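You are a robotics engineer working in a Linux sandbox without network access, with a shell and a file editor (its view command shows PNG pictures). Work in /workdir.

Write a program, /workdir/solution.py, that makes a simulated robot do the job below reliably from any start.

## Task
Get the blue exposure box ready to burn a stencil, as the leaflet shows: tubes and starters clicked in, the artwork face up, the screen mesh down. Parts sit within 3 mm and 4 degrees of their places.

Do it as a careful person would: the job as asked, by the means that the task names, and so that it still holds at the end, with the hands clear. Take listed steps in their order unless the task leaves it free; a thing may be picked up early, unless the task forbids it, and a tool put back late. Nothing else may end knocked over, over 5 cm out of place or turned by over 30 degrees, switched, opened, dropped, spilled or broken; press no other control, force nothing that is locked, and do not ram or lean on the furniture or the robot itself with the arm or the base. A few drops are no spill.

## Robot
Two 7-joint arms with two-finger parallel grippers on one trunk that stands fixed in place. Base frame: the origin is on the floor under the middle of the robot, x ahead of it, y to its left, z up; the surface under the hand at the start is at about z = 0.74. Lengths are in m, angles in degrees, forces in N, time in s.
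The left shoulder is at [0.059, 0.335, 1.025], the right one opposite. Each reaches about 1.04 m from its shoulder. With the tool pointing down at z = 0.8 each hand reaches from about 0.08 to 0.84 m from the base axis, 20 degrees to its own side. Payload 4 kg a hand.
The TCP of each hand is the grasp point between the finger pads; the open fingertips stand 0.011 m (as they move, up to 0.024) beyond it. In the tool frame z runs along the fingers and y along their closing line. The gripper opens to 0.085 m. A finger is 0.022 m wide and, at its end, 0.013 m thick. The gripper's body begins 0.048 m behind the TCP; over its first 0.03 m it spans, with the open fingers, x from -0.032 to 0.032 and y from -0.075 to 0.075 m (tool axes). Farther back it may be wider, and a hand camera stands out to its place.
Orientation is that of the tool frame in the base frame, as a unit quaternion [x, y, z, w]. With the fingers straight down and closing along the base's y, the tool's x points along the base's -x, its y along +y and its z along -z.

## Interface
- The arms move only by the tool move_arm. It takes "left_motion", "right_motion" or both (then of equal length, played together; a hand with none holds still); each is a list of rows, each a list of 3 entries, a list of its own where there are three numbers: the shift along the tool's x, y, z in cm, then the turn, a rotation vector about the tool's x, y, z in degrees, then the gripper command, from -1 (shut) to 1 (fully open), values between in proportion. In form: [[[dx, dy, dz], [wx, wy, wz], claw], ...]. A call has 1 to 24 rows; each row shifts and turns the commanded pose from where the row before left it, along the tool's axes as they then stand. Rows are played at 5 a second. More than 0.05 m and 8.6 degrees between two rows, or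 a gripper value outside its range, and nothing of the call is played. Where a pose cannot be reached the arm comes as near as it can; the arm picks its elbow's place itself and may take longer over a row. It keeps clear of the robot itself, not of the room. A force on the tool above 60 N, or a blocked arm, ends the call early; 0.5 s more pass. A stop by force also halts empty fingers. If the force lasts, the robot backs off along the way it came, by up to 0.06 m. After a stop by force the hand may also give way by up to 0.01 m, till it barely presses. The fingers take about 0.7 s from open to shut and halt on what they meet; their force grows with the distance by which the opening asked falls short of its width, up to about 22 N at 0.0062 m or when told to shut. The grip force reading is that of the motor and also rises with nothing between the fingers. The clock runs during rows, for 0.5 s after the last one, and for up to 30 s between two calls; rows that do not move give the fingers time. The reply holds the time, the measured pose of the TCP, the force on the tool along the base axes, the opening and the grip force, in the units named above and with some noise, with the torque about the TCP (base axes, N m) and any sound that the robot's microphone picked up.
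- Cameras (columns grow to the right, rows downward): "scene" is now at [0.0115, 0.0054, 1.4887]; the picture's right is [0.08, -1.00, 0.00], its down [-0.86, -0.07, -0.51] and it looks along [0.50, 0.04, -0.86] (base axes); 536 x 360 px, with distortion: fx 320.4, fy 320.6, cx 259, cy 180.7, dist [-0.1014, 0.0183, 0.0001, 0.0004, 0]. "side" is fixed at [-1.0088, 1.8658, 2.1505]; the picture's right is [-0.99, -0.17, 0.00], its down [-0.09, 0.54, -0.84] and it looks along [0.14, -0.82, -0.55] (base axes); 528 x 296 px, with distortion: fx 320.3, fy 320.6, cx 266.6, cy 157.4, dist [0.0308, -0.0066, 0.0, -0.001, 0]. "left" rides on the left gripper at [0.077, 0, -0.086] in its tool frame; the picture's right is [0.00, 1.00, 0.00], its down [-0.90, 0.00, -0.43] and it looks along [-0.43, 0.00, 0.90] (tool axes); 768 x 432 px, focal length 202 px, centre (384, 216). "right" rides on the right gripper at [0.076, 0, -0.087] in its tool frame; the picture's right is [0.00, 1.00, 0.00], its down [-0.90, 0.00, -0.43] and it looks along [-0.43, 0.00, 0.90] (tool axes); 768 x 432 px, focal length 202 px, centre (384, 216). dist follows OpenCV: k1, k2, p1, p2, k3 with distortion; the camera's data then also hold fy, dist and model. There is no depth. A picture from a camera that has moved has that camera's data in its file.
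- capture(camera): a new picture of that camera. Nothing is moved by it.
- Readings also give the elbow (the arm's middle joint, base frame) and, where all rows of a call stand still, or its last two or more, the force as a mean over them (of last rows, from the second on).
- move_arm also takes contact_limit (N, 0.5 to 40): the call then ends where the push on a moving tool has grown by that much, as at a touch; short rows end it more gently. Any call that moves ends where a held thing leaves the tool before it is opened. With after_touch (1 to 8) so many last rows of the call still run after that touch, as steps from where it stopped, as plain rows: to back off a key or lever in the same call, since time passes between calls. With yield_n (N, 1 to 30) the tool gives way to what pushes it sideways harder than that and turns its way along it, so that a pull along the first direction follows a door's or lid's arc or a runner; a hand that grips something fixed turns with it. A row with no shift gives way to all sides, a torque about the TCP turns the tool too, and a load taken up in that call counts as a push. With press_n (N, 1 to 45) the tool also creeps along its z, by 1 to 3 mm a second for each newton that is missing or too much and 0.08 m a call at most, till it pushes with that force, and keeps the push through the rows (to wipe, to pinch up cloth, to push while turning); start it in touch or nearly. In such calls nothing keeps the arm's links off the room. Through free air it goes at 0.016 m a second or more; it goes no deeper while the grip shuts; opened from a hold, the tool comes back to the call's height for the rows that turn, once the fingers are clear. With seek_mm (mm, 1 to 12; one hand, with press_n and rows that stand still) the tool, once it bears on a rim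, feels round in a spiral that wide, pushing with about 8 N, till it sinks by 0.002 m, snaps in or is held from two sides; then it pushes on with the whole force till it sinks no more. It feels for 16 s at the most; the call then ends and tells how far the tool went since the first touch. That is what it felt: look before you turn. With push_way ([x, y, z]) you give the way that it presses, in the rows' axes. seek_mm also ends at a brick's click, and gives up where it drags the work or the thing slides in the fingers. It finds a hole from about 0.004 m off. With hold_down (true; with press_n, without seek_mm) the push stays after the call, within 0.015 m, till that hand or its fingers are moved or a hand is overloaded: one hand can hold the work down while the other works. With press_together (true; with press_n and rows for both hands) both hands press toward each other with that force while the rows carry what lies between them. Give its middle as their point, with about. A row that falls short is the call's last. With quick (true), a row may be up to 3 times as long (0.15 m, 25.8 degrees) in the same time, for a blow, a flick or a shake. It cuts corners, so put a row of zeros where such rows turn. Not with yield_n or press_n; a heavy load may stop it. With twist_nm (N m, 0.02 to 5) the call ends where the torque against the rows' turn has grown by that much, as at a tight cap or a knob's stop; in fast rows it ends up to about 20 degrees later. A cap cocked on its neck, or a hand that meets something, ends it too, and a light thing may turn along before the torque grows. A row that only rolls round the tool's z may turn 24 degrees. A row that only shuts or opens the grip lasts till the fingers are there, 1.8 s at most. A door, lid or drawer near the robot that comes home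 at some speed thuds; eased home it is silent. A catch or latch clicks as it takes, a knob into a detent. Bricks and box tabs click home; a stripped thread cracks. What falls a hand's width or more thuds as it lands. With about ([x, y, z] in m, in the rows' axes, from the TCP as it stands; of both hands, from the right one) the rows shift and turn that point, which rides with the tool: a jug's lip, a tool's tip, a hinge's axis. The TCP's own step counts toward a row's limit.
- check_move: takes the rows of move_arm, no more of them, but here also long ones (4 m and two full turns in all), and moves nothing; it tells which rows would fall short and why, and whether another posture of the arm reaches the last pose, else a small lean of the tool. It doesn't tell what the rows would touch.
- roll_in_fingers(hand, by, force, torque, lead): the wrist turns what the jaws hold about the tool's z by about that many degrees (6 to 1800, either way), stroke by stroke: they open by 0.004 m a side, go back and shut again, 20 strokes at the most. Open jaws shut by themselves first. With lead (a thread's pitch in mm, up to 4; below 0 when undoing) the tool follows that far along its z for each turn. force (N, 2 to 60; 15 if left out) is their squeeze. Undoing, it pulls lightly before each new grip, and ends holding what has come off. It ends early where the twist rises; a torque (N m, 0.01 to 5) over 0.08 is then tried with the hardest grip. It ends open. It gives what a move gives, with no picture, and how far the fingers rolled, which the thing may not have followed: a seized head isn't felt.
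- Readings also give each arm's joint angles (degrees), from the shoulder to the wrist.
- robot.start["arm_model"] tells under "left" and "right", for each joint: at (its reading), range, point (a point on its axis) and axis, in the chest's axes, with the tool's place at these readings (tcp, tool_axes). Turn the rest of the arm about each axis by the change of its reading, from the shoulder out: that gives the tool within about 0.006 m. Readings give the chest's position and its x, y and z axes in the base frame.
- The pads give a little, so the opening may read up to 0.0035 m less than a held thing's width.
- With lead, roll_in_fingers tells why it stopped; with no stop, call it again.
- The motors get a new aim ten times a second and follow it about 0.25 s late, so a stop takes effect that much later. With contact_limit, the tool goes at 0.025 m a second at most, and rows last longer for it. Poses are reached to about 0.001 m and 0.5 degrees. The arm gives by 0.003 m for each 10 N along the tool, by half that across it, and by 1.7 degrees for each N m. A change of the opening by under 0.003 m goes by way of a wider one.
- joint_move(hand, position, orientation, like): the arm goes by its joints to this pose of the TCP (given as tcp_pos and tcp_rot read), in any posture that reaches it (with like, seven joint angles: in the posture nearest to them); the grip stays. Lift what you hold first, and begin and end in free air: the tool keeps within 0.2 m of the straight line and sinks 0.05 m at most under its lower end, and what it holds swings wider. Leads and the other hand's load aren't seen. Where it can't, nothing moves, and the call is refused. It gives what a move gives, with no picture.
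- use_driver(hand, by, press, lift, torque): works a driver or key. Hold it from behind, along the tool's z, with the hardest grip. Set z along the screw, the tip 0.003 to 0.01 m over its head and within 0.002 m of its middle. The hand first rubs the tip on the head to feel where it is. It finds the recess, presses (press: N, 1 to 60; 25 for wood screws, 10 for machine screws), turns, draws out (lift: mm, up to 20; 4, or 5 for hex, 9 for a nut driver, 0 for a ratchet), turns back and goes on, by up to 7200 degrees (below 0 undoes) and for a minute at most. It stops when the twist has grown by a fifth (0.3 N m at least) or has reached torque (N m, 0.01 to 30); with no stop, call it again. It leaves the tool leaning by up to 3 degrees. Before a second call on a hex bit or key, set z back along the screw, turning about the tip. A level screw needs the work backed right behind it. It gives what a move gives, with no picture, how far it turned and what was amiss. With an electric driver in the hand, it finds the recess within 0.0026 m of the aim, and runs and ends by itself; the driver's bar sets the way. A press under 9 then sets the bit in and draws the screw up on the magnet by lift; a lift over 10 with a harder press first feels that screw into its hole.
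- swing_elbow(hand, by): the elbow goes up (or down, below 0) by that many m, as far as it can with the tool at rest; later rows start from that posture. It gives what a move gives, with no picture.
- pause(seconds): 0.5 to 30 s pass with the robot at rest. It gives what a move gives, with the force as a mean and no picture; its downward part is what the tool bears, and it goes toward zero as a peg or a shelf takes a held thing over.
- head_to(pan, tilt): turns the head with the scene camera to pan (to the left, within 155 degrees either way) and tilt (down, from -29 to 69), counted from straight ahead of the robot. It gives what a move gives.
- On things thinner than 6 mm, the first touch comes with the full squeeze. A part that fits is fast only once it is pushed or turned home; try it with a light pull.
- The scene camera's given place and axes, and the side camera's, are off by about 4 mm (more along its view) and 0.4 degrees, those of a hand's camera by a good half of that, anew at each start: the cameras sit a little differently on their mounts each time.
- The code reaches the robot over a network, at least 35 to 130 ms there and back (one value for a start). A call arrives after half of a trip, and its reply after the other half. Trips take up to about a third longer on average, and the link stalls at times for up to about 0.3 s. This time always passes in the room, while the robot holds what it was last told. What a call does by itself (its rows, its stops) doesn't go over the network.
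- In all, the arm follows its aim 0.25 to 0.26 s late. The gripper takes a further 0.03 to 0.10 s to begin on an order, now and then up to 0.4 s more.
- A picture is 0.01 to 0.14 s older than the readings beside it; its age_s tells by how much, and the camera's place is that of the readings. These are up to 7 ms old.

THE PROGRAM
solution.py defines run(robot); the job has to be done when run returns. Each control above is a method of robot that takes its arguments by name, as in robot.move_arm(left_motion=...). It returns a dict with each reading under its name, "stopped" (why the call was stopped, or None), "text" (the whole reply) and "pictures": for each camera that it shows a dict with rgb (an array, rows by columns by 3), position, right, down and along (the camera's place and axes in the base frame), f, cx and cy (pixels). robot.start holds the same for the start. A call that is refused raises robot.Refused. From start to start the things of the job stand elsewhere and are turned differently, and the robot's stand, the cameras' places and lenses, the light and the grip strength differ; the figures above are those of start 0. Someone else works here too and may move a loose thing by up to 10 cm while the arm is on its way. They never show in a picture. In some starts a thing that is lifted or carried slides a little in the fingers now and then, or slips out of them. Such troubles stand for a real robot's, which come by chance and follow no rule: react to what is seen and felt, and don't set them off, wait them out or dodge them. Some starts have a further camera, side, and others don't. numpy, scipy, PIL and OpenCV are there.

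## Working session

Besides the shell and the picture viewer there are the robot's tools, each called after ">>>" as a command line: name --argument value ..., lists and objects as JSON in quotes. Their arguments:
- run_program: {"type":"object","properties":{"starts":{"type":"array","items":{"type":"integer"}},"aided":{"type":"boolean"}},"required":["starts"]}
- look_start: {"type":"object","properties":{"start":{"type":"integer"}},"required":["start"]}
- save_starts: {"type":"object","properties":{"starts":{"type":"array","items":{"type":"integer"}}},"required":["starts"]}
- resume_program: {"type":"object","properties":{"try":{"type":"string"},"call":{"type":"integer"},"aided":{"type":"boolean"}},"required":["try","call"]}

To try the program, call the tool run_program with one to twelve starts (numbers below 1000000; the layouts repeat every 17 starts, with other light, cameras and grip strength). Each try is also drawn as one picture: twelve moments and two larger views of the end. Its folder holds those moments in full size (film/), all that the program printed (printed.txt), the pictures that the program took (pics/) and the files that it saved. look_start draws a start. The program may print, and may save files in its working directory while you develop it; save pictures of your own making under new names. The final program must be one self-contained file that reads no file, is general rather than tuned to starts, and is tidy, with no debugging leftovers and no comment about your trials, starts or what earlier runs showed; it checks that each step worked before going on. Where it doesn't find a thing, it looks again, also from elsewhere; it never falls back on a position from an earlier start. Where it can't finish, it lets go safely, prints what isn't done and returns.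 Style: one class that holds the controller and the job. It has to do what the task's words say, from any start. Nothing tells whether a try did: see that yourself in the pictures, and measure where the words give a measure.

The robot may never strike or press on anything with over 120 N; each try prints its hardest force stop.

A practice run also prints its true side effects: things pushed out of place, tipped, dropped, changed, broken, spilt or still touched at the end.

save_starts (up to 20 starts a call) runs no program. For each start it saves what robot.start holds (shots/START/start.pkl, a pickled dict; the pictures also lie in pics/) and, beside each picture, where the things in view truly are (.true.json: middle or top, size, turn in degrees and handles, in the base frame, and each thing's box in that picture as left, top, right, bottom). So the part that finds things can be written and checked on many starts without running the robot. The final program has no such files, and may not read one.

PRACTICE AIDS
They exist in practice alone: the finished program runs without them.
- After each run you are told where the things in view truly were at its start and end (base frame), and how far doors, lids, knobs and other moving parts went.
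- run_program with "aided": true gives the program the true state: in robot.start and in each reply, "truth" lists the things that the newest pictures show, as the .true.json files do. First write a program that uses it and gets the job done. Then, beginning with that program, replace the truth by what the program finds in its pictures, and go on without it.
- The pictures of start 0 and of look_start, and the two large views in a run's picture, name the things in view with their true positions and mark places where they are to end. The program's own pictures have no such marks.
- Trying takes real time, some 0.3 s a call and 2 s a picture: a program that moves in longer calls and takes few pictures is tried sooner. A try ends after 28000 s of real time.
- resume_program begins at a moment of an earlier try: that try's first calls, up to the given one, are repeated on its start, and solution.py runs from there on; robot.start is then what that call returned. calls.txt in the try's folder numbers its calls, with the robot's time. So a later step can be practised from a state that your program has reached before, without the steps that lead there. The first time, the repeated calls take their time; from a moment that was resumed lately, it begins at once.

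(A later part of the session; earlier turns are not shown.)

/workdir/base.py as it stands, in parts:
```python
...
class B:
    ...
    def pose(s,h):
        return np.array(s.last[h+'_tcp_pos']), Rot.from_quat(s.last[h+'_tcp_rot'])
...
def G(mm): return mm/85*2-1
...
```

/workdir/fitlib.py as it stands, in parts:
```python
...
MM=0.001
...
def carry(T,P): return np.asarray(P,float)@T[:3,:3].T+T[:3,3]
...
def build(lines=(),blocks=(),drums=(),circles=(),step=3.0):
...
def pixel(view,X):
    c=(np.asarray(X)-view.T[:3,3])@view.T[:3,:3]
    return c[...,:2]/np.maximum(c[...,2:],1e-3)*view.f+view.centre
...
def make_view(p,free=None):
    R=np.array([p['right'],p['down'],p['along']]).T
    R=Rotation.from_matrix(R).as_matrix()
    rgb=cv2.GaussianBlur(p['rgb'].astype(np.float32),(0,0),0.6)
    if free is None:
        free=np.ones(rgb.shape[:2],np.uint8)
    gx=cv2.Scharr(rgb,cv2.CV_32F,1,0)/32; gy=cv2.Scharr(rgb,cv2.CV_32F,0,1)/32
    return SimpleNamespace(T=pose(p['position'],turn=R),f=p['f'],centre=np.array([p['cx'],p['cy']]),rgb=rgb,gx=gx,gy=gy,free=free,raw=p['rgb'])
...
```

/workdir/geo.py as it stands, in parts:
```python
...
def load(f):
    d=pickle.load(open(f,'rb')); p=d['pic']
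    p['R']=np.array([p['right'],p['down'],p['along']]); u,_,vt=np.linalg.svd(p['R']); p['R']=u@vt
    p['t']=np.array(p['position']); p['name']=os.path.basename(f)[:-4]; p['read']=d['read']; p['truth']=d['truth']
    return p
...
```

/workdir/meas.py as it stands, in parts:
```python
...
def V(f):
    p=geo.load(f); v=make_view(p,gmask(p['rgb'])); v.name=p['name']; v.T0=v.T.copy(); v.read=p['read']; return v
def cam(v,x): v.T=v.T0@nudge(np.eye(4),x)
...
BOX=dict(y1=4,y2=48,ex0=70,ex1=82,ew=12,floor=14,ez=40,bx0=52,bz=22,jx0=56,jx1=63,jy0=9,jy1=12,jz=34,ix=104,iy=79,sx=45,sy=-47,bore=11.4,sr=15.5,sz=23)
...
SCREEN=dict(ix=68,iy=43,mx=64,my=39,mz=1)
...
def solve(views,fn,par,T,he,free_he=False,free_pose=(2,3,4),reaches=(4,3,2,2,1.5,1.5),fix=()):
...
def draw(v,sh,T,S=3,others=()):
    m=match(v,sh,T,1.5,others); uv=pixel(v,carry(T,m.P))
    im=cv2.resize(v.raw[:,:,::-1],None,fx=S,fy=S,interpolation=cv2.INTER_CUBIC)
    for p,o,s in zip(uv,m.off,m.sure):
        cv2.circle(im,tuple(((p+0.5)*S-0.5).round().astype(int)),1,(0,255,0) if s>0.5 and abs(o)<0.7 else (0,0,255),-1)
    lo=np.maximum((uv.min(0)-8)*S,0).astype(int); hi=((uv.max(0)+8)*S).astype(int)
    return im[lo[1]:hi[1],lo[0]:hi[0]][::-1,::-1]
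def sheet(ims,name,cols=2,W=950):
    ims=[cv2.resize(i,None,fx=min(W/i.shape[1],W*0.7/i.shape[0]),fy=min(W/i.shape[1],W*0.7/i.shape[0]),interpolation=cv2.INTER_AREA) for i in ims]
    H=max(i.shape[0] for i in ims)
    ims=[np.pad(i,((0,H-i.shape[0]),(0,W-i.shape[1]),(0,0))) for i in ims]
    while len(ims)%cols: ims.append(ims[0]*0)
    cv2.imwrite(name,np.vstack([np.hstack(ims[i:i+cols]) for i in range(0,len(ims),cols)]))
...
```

View /workdir/v/a.png

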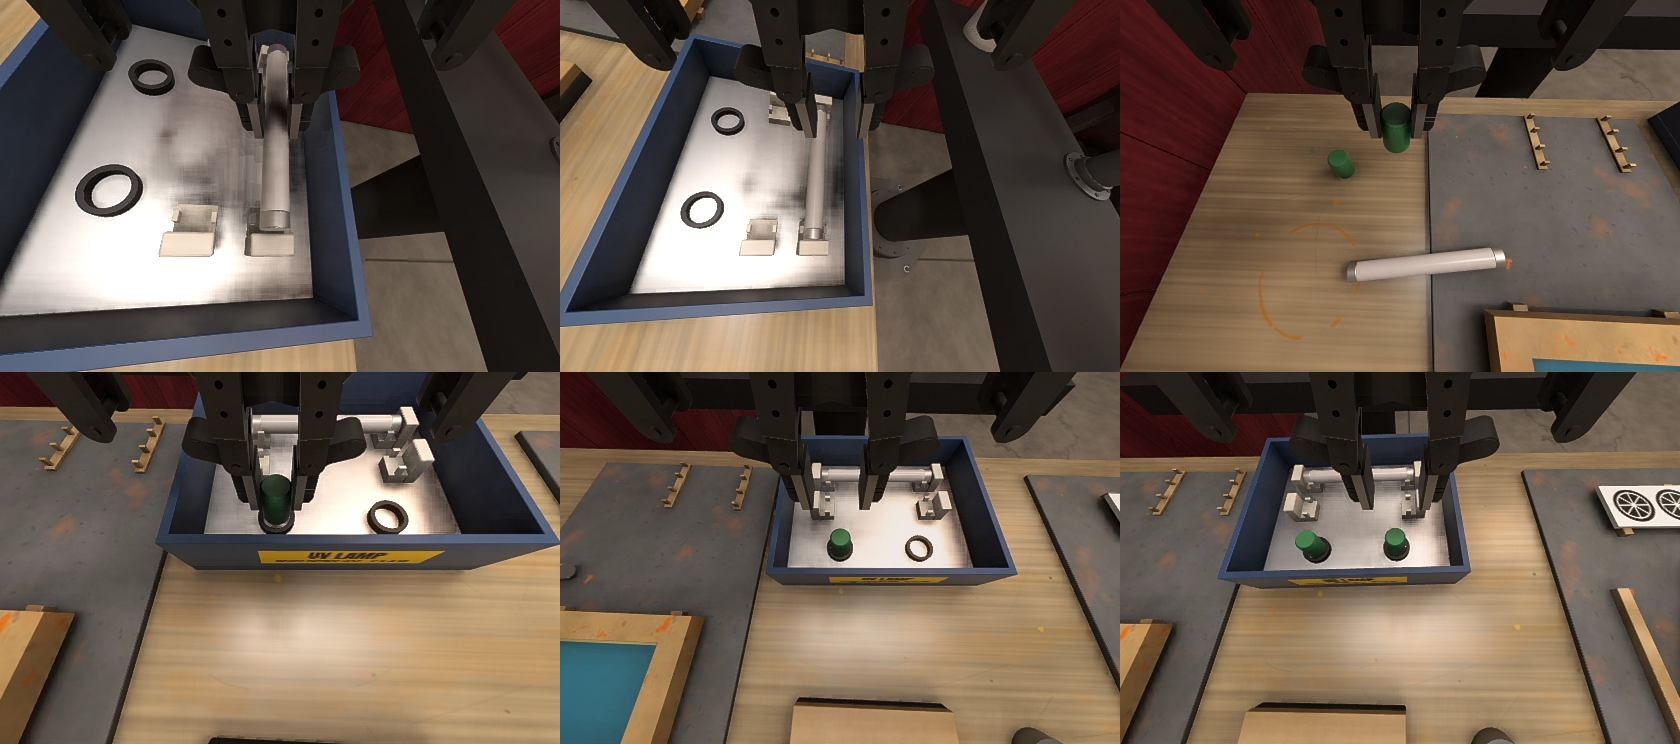

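```bash
cd /workdir
cat > g1.py <<'EOF'
from meas import *
he=pickle.load(open('he0.pkl','rb'))
def tip(g): return 10.8+57.5*(np.sqrt(1-((g/2-5.7)/57.5)**2)-0.768)
print([round(tip(g),1) for g in (0,21,42,56,70,85)])
def toolT(v,h): return pose(v.read[h+'_tcp_pos'],turn=Rotation.from_quat(v.read[h+'_tcp_rot']).as_matrix())
def pieces(gap):
    g,t=gap/2,tip(gap); a=np.arcsin((g-5.7)/57.5)-0.695
    ky,kz=30.6+31.8*np.cos(-a-0.13),-83.5+31.8*np.sin(-a-0.13)
    out=[]
    for s in (1,-1):
        for w,pts in ((11,[(g,t),(g+8,t),(g+13,t-3),(g+17,t-38),(g,t-38)]),(14,[(g+2,t-38),(g+20,t-36),(g+32,t-46),(g+32,t-58),(g+2,t-52)]),
                      (19.5,[(g+1,t-44),(g+8,t-37),(g+15,t-44),(21,-80),(6,-80)]),(14,[(g+19,t-51),(g+32,t-46),(ky+7,kz),(ky+7,kz-8),(ky-8,kz-8)])):
            out.append(np.array([(x,s*y,z) for y,z in pts for x in (w,-w)]))
    out.append(np.array([(x,y,z) for x,z in ((18,-63),(-18,-63),(32,-72),(38,-95)) for y in (-38,38)]))
    return [p*MM for p in out]
if __name__=='__main__':
    d='runs/004_start0/'; G=lambda n:[V(f) for f in sorted(glob.glob(d+n+'*.pkl'))]
    BOX.update({'y1': 3.9, 'y2': 46.0, 'ex0': 69.2, 'ex1': 79.9, 'ew': 11.4, 'floor': 15.0, 'ez': 43.5, 'bx0': 52.4, 'bz': 24.9, 'jx0': 57.5, 'jx1': 63.1, 'jy0': 8.6, 'jy1': 11.4, 'jz': 34.1, 'ix': 104.2, 'iy': 79.1, 'sx': 45.2, 'sy': -46.4, 'bore': 11.2, 'sr': 14.7, 'sz': 22.5})
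    _,_,hr=solve(G('rbox'),box,BOX,pose([0.4685,0.0578,0.74],91.52),np.array([0,0,0,-0.0025,0.001,-0.007]),True,free_pose=(),fix=list(BOX),reaches=(4,3,2,1.5,1.5))
    he['right']=hr; pickle.dump(he,open('he0.pkl','wb'))
    ims=[]
    for f,h in (('runs/004_start0/box_0_0.pkl','left'),('runs/005_start0/gap85.pkl','right'),('runs/005_start0/gap42.pkl','right'),('runs/005_start0/gap16.pkl','right')):
        v=V(f); cam(v,he[h]); T=toolT(v,h); print((np.linalg.inv(T)@v.T)[:3,3]*1000)
        im=cv2.resize((255*(v.raw[:,:,::-1]/255.)**0.5).astype(np.uint8),None,fx=2,fy=2,interpolation=cv2.INTER_CUBIC)
        for p in pieces(v.read[h+'_finger_gap']*1000):
            uv=pixel(v,carry(T,p))*2+0.5
            cv2.polylines(im,[cv2.convexHull(uv.astype(np.int32))],True,(0,255,0),1)
        ims.append(im[420:,268:1268])
    cv2.imwrite('v/a.png',np.vstack([np.hstack(ims[:2]),np.hstack(ims[2:])]))
EOF
python3 g1.py
```

```text
[np.float64(23.9), np.float64(23.9), np.float64(22.1), np.float64(19.6), np.float64(16.1), np.float64(10.8)]
box n 5200 inl 0.46 mad 0.49 pose [0.4685 0.0578 0.74  ] [91.52  0.    0.  ] he [-0.09 -0.47 -0.45] [-0.93  0.75 -7.69]
    {'y1': 3.9, 'y2': 46.0, 'ex0': 69.2, 'ex1': 79.9, 'ew': 11.4, 'floor': 15.0, 'ez': 43.5, 'bx0': 52.4, 'bz': 24.9, 'jx0': 57.5, 'jx1': 63.1, 'jy0': 8.6, 'jy1': 11.4, 'jz': 34.1, 'ix': 104.2, 'iy': 79.1, 'sx': 45.2, 'sy': -46.4, 'bore': 11.2, 'sr': 14.7, 'sz': 22.5}Traceback (most recent call last):
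  File "/workdir/g1.py", line 23, in <module>
    v=V(f); cam(v,he[h]); T=toolT(v,h); print((np.linalg.inv(T)@v.T)[:3,3]*1000)
                            ~~~~~^^^^^
  File "/workdir/g1.py", line 5, in toolT
    def toolT(v,h): return pose(v.read[h+'_tcp_pos'],turn=Rotation.from_quat(v.read[h+'_tcp_rot']).as_matrix())
                                ~~~~~~^^^^^^^^^^^^^^
KeyError: 'left_tcp_pos'
```

View /workdir/v/a.png

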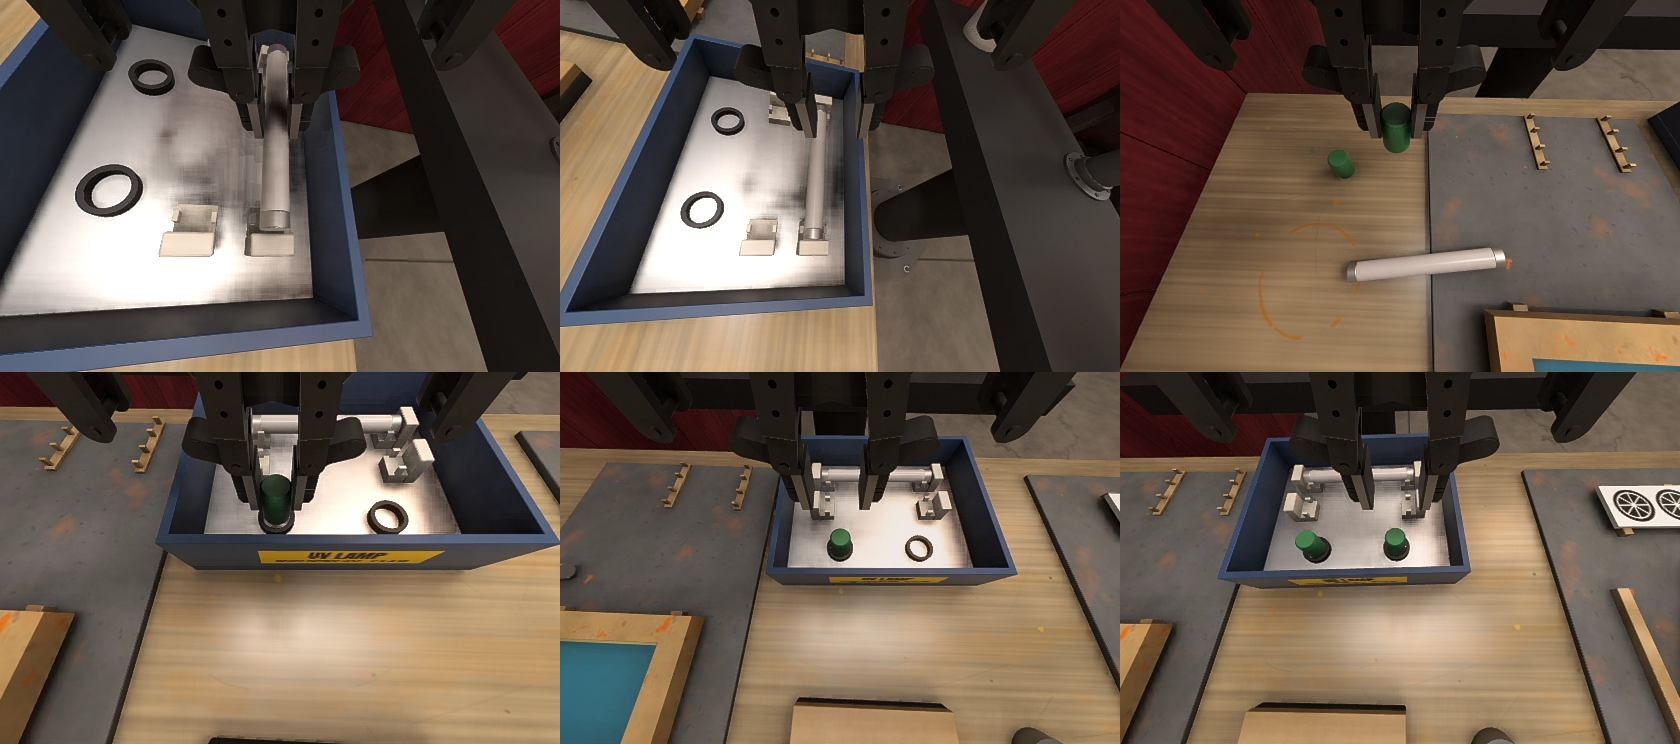

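```bash
cd /workdir; cat > m3.py <<'EOF'
from meas import *
import warnings; warnings.simplefilter('ignore')
he=pickle.load(open('he0.pkl','rb'))
d='runs/004_start0/'; G=lambda n:[V(f) for f in sorted(glob.glob(d+n+'*.pkl'))]
BOX.update({'y1': 3.9, 'y2': 46.0, 'ex0': 69.2, 'ex1': 79.9, 'ew': 11.4, 'floor': 15.0, 'ez': 43.5, 'bx0': 52.4, 'bz': 24.9, 'jx0': 57.5, 'jx1': 63.1, 'jy0': 8.6, 'jy1': 11.4, 'jz': 34.1, 'ix': 104.2, 'iy': 79.1, 'sx': 45.2, 'sy': -46.4, 'bore': 11.2, 'sr': 14.7, 'sz': 22.5})
import io,contextlib
def quiet(*a,**k):
    s=io.StringIO()
    with contextlib.redirect_stdout(s): r=solve(*a,**k)
    print(s.getvalue().split('\n')[0]); return r
Tb=pose([0.4685,0.0578,0.74],91.52)
_,_,hr=quiet(G('rbox'),box,BOX,Tb,np.array([0,0,0,-0.0025,0.001,-0.007]),True,free_pose=(3,4),fix=list(BOX),reaches=(4,3,2,1.5,1.5))
he['right']=hr; pickle.dump(he,open('he0.pkl','wb'))
for n,h in (('rbox','right'),('box','left')):
  for v in G(n):
    print(v.name,end=' '); quiet([v],box,BOX,Tb,he[h],False,free_pose=range(6),fix=list(BOX),reaches=(3,2,1.5,1.5))
SCREEN.update({'ix': 68.1, 'iy': 43.1, 'mx': 64.0, 'my': 38.9, 'mz': 0.5})
for v in G('screen'):
    print(v.name,end=' '); quiet([v],screen,SCREEN,pose([0.656,-0.209,0.758],-90.6),hr,False,free_pose=range(6),fix=list(SCREEN),reaches=(3,2,1.5,1.5))
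print(G('rbox')[0].read)
EOF
python3 m3.py | sed 's/ he .*//'
```

```text
box n 5198 inl 0.79 mad 0.22 pose [0.4689 0.0567 0.74  ] [91.52  0.    0.  ]
rbox_-180_0 box n 1786 inl 0.78 mad 0.22 pose [0.469  0.0567 0.74  ] [91.55  0.04  0.07]
rbox_-90_0 box n 1582 inl 0.78 mad 0.26 pose [0.4689 0.0565 0.7399] [91.49 -0.11 -0.01]
rbox_0_0 box n 1827 inl 0.84 mad 0.20 pose [0.4689 0.0567 0.74  ] [91.55  0.05  0.01]
box_0_0 box n 1786 inl 0.80 mad 0.24 pose [0.4687 0.0578 0.7399] [91.53  0.05  0.09]
box_135_0 box n 1781 inl 0.79 mad 0.20 pose [0.4685 0.0576 0.7401] [91.51  0.07  0.03]
box_180_0 box n 1797 inl 0.77 mad 0.24 pose [0.4687 0.0577 0.74  ] [91.55  0.04  0.08]
box_225_0 box n 1684 inl 0.76 mad 0.25 pose [0.4684 0.0578 0.74  ] [91.56  0.09  0.19]
box_270_0 box n 1538 inl 0.75 mad 0.23 pose [0.4684 0.0578 0.7401] [91.49  0.02 -0.07]
box_45_0 box n 1782 inl 0.80 mad 0.16 pose [0.4687 0.0579 0.74  ] [91.5   0.13  0.01]
box_90_0 box n 1444 inl 0.81 mad 0.20 pose [0.4686 0.0578 0.7403] [91.46  0.15  0.01]
boxlow_0_-20 box n 1883 inl 0.82 mad 0.20 pose [0.4684 0.0579 0.74  ] [91.51  0.06  0.07]
boxlow_180_-20 box n 1941 inl 0.82 mad 0.17 pose [0.4685 0.0579 0.7399] [91.55  0.07  0.08]
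boxlow_90_-20 box n 1638 inl 0.77 mad 0.20 pose [0.4685 0.0578 0.7399] [91.53  0.02  0.04]
screen_-135_0 screen n 686 inl 0.99 mad 0.09 pose [ 0.6562 -0.2098  0.758 ] [-90.54  -0.11  -0.21]
screen_-180_0 screen n 654 inl 0.94 mad 0.10 pose [ 0.6559 -0.2096  0.7581] [-90.5   -0.1    0.04]
screen_-270_0 screen n 672 inl 0.94 mad 0.11 pose [ 0.6559 -0.2098  0.7577] [-90.58   0.03   0.04]
screen_-45_0 screen n 691 inl 0.96 mad 0.13 pose [ 0.656  -0.2098  0.7578] [-90.59  -0.19  -0.04]
screen_-90_0 screen n 675 inl 0.97 mad 0.10 pose [ 0.6559 -0.2097  0.7579] [-90.53  -0.19  -0.04]
screen_0_0 screen n 660 inl 0.92 mad 0.15 pose [ 0.6561 -0.2097  0.7578] [-90.57  -0.17  -0.21]
{'stopped': None, 'text': 'taken', 'taken': ''}
```

```bash
cd /workdir
python3 - <<'EOF'
s=open('g1.py').read()
a=s.index("if __name__")
s=s[:a]+'''
S0=pickle.load(open('shots/0/start.pkl','rb'))
MG={}
for h in('left','right'):
    v=make_view(S0['pictures'][h]); v.read=S0; MG[h]=np.linalg.inv(toolT(v,h))@v.T
if __name__=='__main__':
    ims=[]
    for f,h,gap in (('runs/004_start0/box_0_0.pkl','left',85.2),('runs/005_start0/gap85.pkl','right',85.2),('runs/005_start0/gap42.pkl','right',42),('runs/005_start0/gap16.pkl','right',16)):
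        v=V(f); T=v.T0@np.linalg.inv(MG[h]); cam(v,he[h]); print((np.linalg.inv(T)@v.T)[:3,3]*1000)
        im=cv2.resize((255*(v.raw[:,:,::-1]/255.)**0.5).astype(np.uint8),None,fx=2,fy=2,interpolation=cv2.INTER_CUBIC)
        for p in pieces(gap):
            uv=pixel(v,carry(T,p))*2+0.5
            cv2.polylines(im,[cv2.convexHull(uv.astype(np.int32))],True,(0,255,0),1)
        ims.append(im[420:,268:1268])
    cv2.imwrite('v/a.png',np.vstack([np.hstack(ims[:2]),np.hstack(ims[2:])]))
'''
open('g1.py','w').write(s)
EOF
python3 g1.py
```

```text
[np.float64(23.9), np.float64(23.9), np.float64(22.1), np.float64(19.6), np.float64(16.1), np.float64(10.8)]
[ 73.7194  -0.1152 -89.5824]
[ 78.189   -3.7683 -93.8034]
[ 78.189   -3.7683 -93.8034]
[ 78.189   -3.7683 -93.8034]
```

View /workdir/v/a.png

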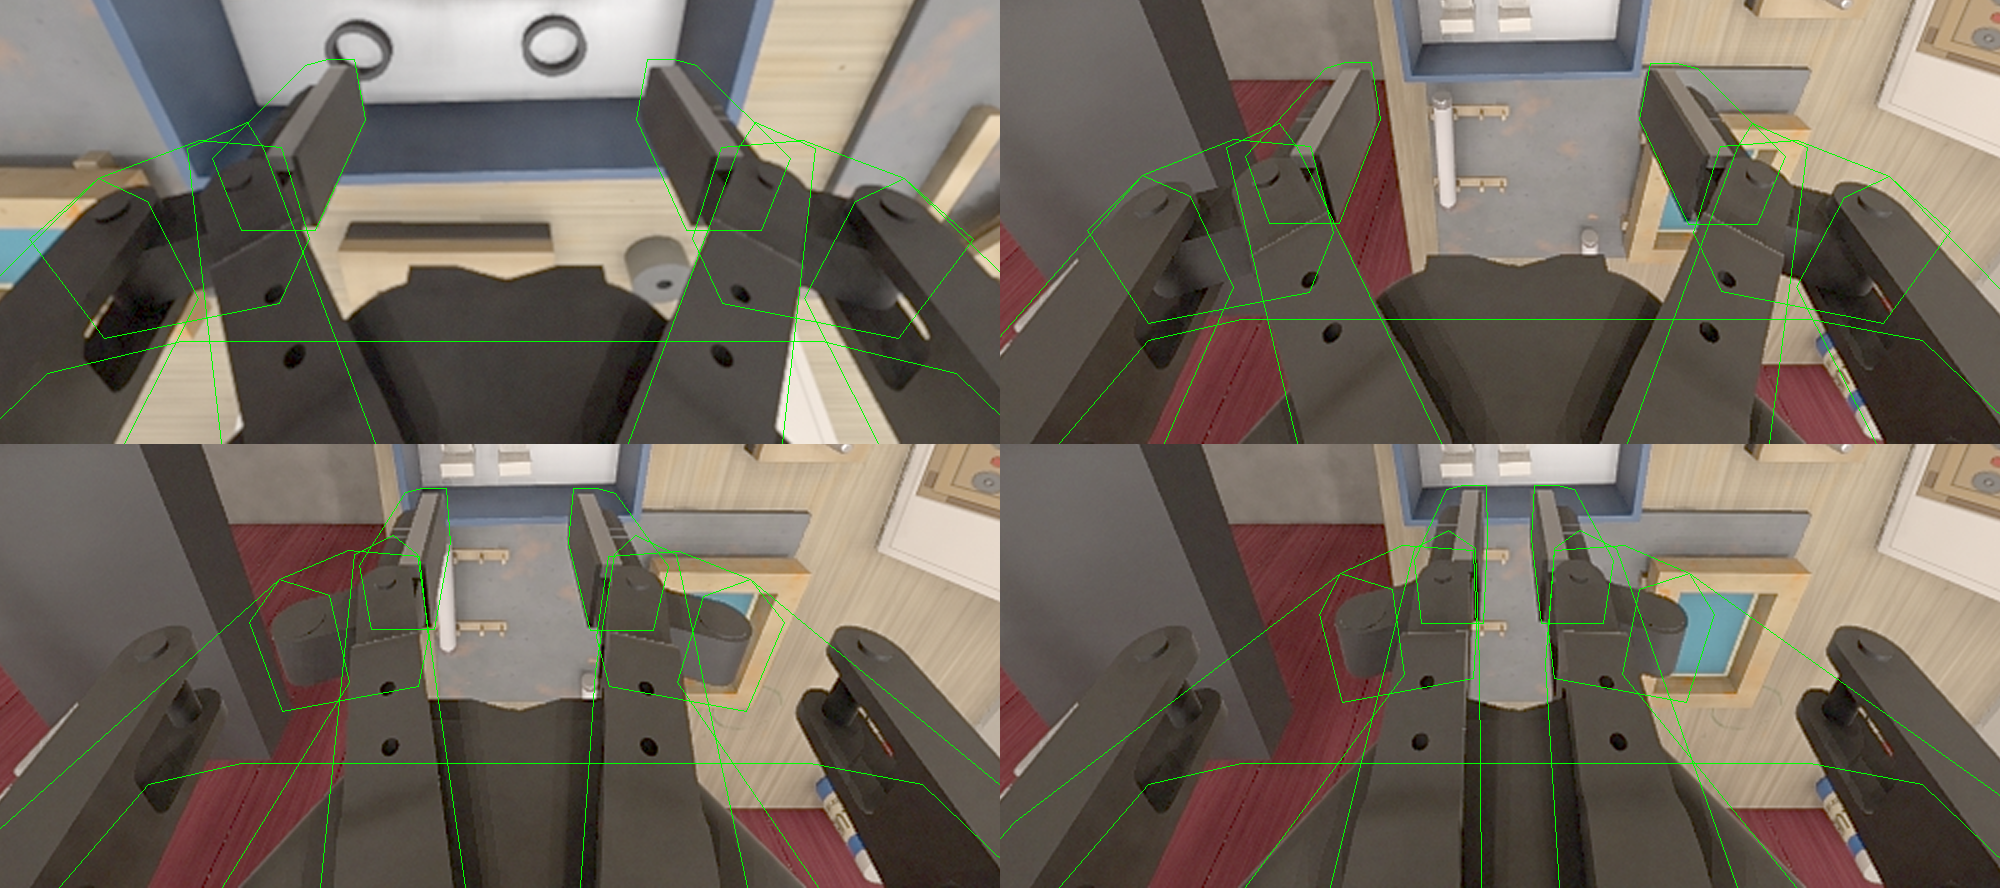

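```bash
cd /workdir; cat > g2.py <<'EOF'
from g1 import *
import warnings; warnings.simplefilter('ignore')
def fingers(p):
    L=[]
    for s in (1,-1):
        g=s*p['g']; o=s*(p['g']+p['th']); w,t=p['w'],p['t']
        L+=[((w,g,t),(w,o,t)),((w,g,t),(-p['w2'],g,t)),((-p['w2'],g,t),(-p['w2'],g,t-33)),((w,g,t),(w,g,t-33)),((w,o,t),(w,o,t-12))]
    return build(L,step=1.0)
d='runs/004_start0/'; G=lambda n:[V(f) for f in sorted(glob.glob(d+n+'*.pkl'))]
ims=[]
for h,ns in (('left',['box','deck','art']),('right',['screen','tube','rbox','starter'])):
    vs=[v for n in ns for v in G(n)]
    p=dict(geo.load(d+'box_0_0.pkl')); p['rgb']=np.mean([v.raw for v in vs],0).astype(np.uint8)
    v=make_view(p); v.T0=MG[h]
    par,T,_=solve([v],fingers,dict(g=42.6,th=7,w=11,w2=11,t=8.5),np.eye(4),he[h],free_pose=(4,),fix=('w',),reaches=(4,3,2,2,1.5,1.5,1.5))
    ims.append(draw(v,fingers(par),T,5))
sheet(ims,'v/a.png',1,1000)
EOF
python3 g2.py
```

```text
[np.float64(23.9), np.float64(23.9), np.float64(22.1), np.float64(19.6), np.float64(16.1), np.float64(10.8)]
fingers n 206 inl 0.62 mad 0.09 pose [0.     0.0005 0.    ] [0. 0. 0.] he [ 0.14 -0.01  0.06] [-0.52  4.42 -1.42]
    {'g': 41.5, 'th': 7.8, 'w': 11.0, 'w2': 7.8, 't': 7.3}
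fingers n 210 inl 0.56 mad 0.08 pose [ 0.    -0.001  0.   ] [0. 0. 0.] he [-0.15  0.19 -0.12] [-2.67  0.89 -7.66]
    {'g': 42.4, 'th': 6.7, 'w': 11.0, 'w2': 10.2, 't': 10.0}
```

View /workdir/v/a.png

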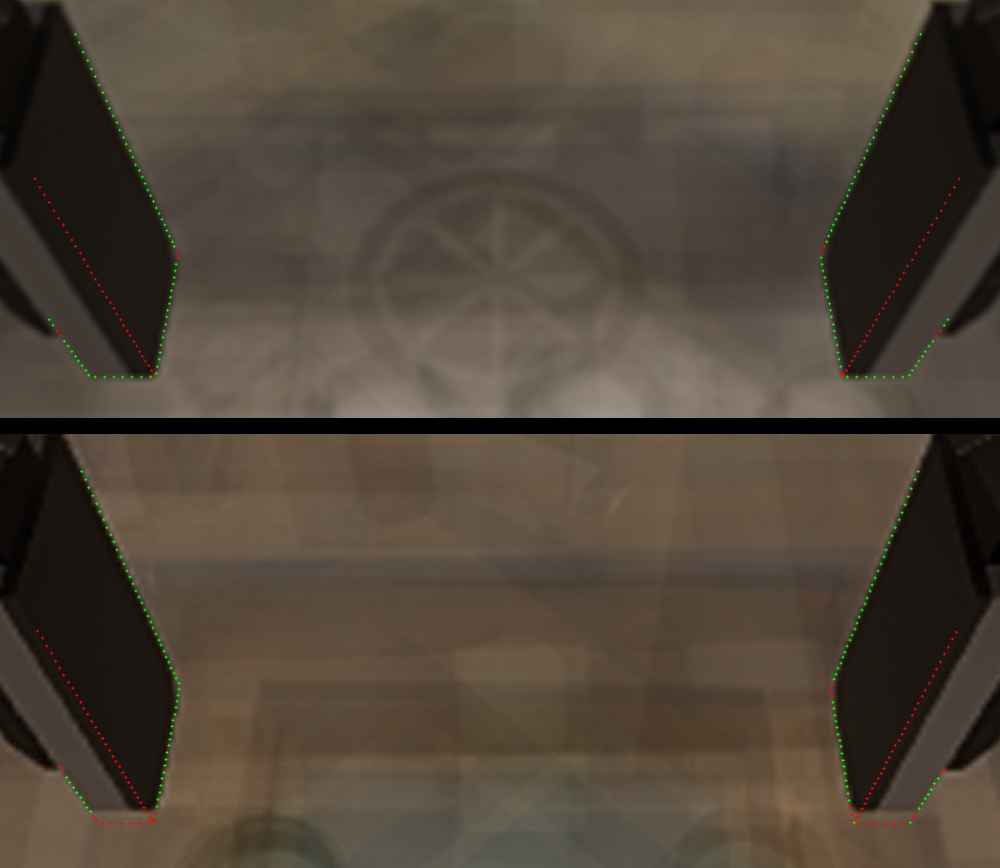

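```bash
cd /workdir; ls -la; wc -l *.py
```

```text
total 100
drwxr-xr-x  7 agent agent 4096 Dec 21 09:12 .
drwxr-xr-x 22 root  root  4096 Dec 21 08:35 ..
-rw-r--r--  1 agent agent 1938 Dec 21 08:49 ba.py
-rw-r--r--  1 agent agent 5381 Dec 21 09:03 base.py
-rw-r--r--  1 agent agent 1751 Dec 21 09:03 body.py
-rw-r--r--  1 agent agent 5226 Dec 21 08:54 fitlib.py
-rw-r--r--  1 agent agent 1836 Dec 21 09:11 g1.py
-rw-r--r--  1 agent agent  882 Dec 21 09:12 g2.py
-rw-r--r--  1 agent agent 2001 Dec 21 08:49 geo.py
-rw-r--r--  1 agent agent  327 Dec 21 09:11 he0.pkl
-rw-r--r--  1 agent agent 1724 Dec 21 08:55 m2.py
-rw-r--r--  1 agent agent 1302 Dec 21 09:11 m3.py
-rw-r--r--  1 agent agent 7243 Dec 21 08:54 meas.py
-rw-r--r--  1 agent agent  979 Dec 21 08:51 o1.py
drwxr-xr-x  2 agent agent 4096 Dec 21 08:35 pics
drwxr-xr-x  8 agent agent 4096 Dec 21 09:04 runs
drwxr-xr-x 19 agent agent 4096 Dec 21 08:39 shots
-rw-r--r--  1 agent agent 7132 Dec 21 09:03 solution.py
drwxr-xr-x  3 agent agent 4096 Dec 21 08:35 start0
drwxr-xr-x  2 agent agent 4096 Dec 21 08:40 v
   43 ba.py
   95 base.py
   38 body.py
  107 fitlib.py
   30 g1.py
   17 g2.py
   36 geo.py
   26 m2.py
   20 m3.py
  106 meas.py
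   18 o1.py
  133 solution.py
  669 total
```

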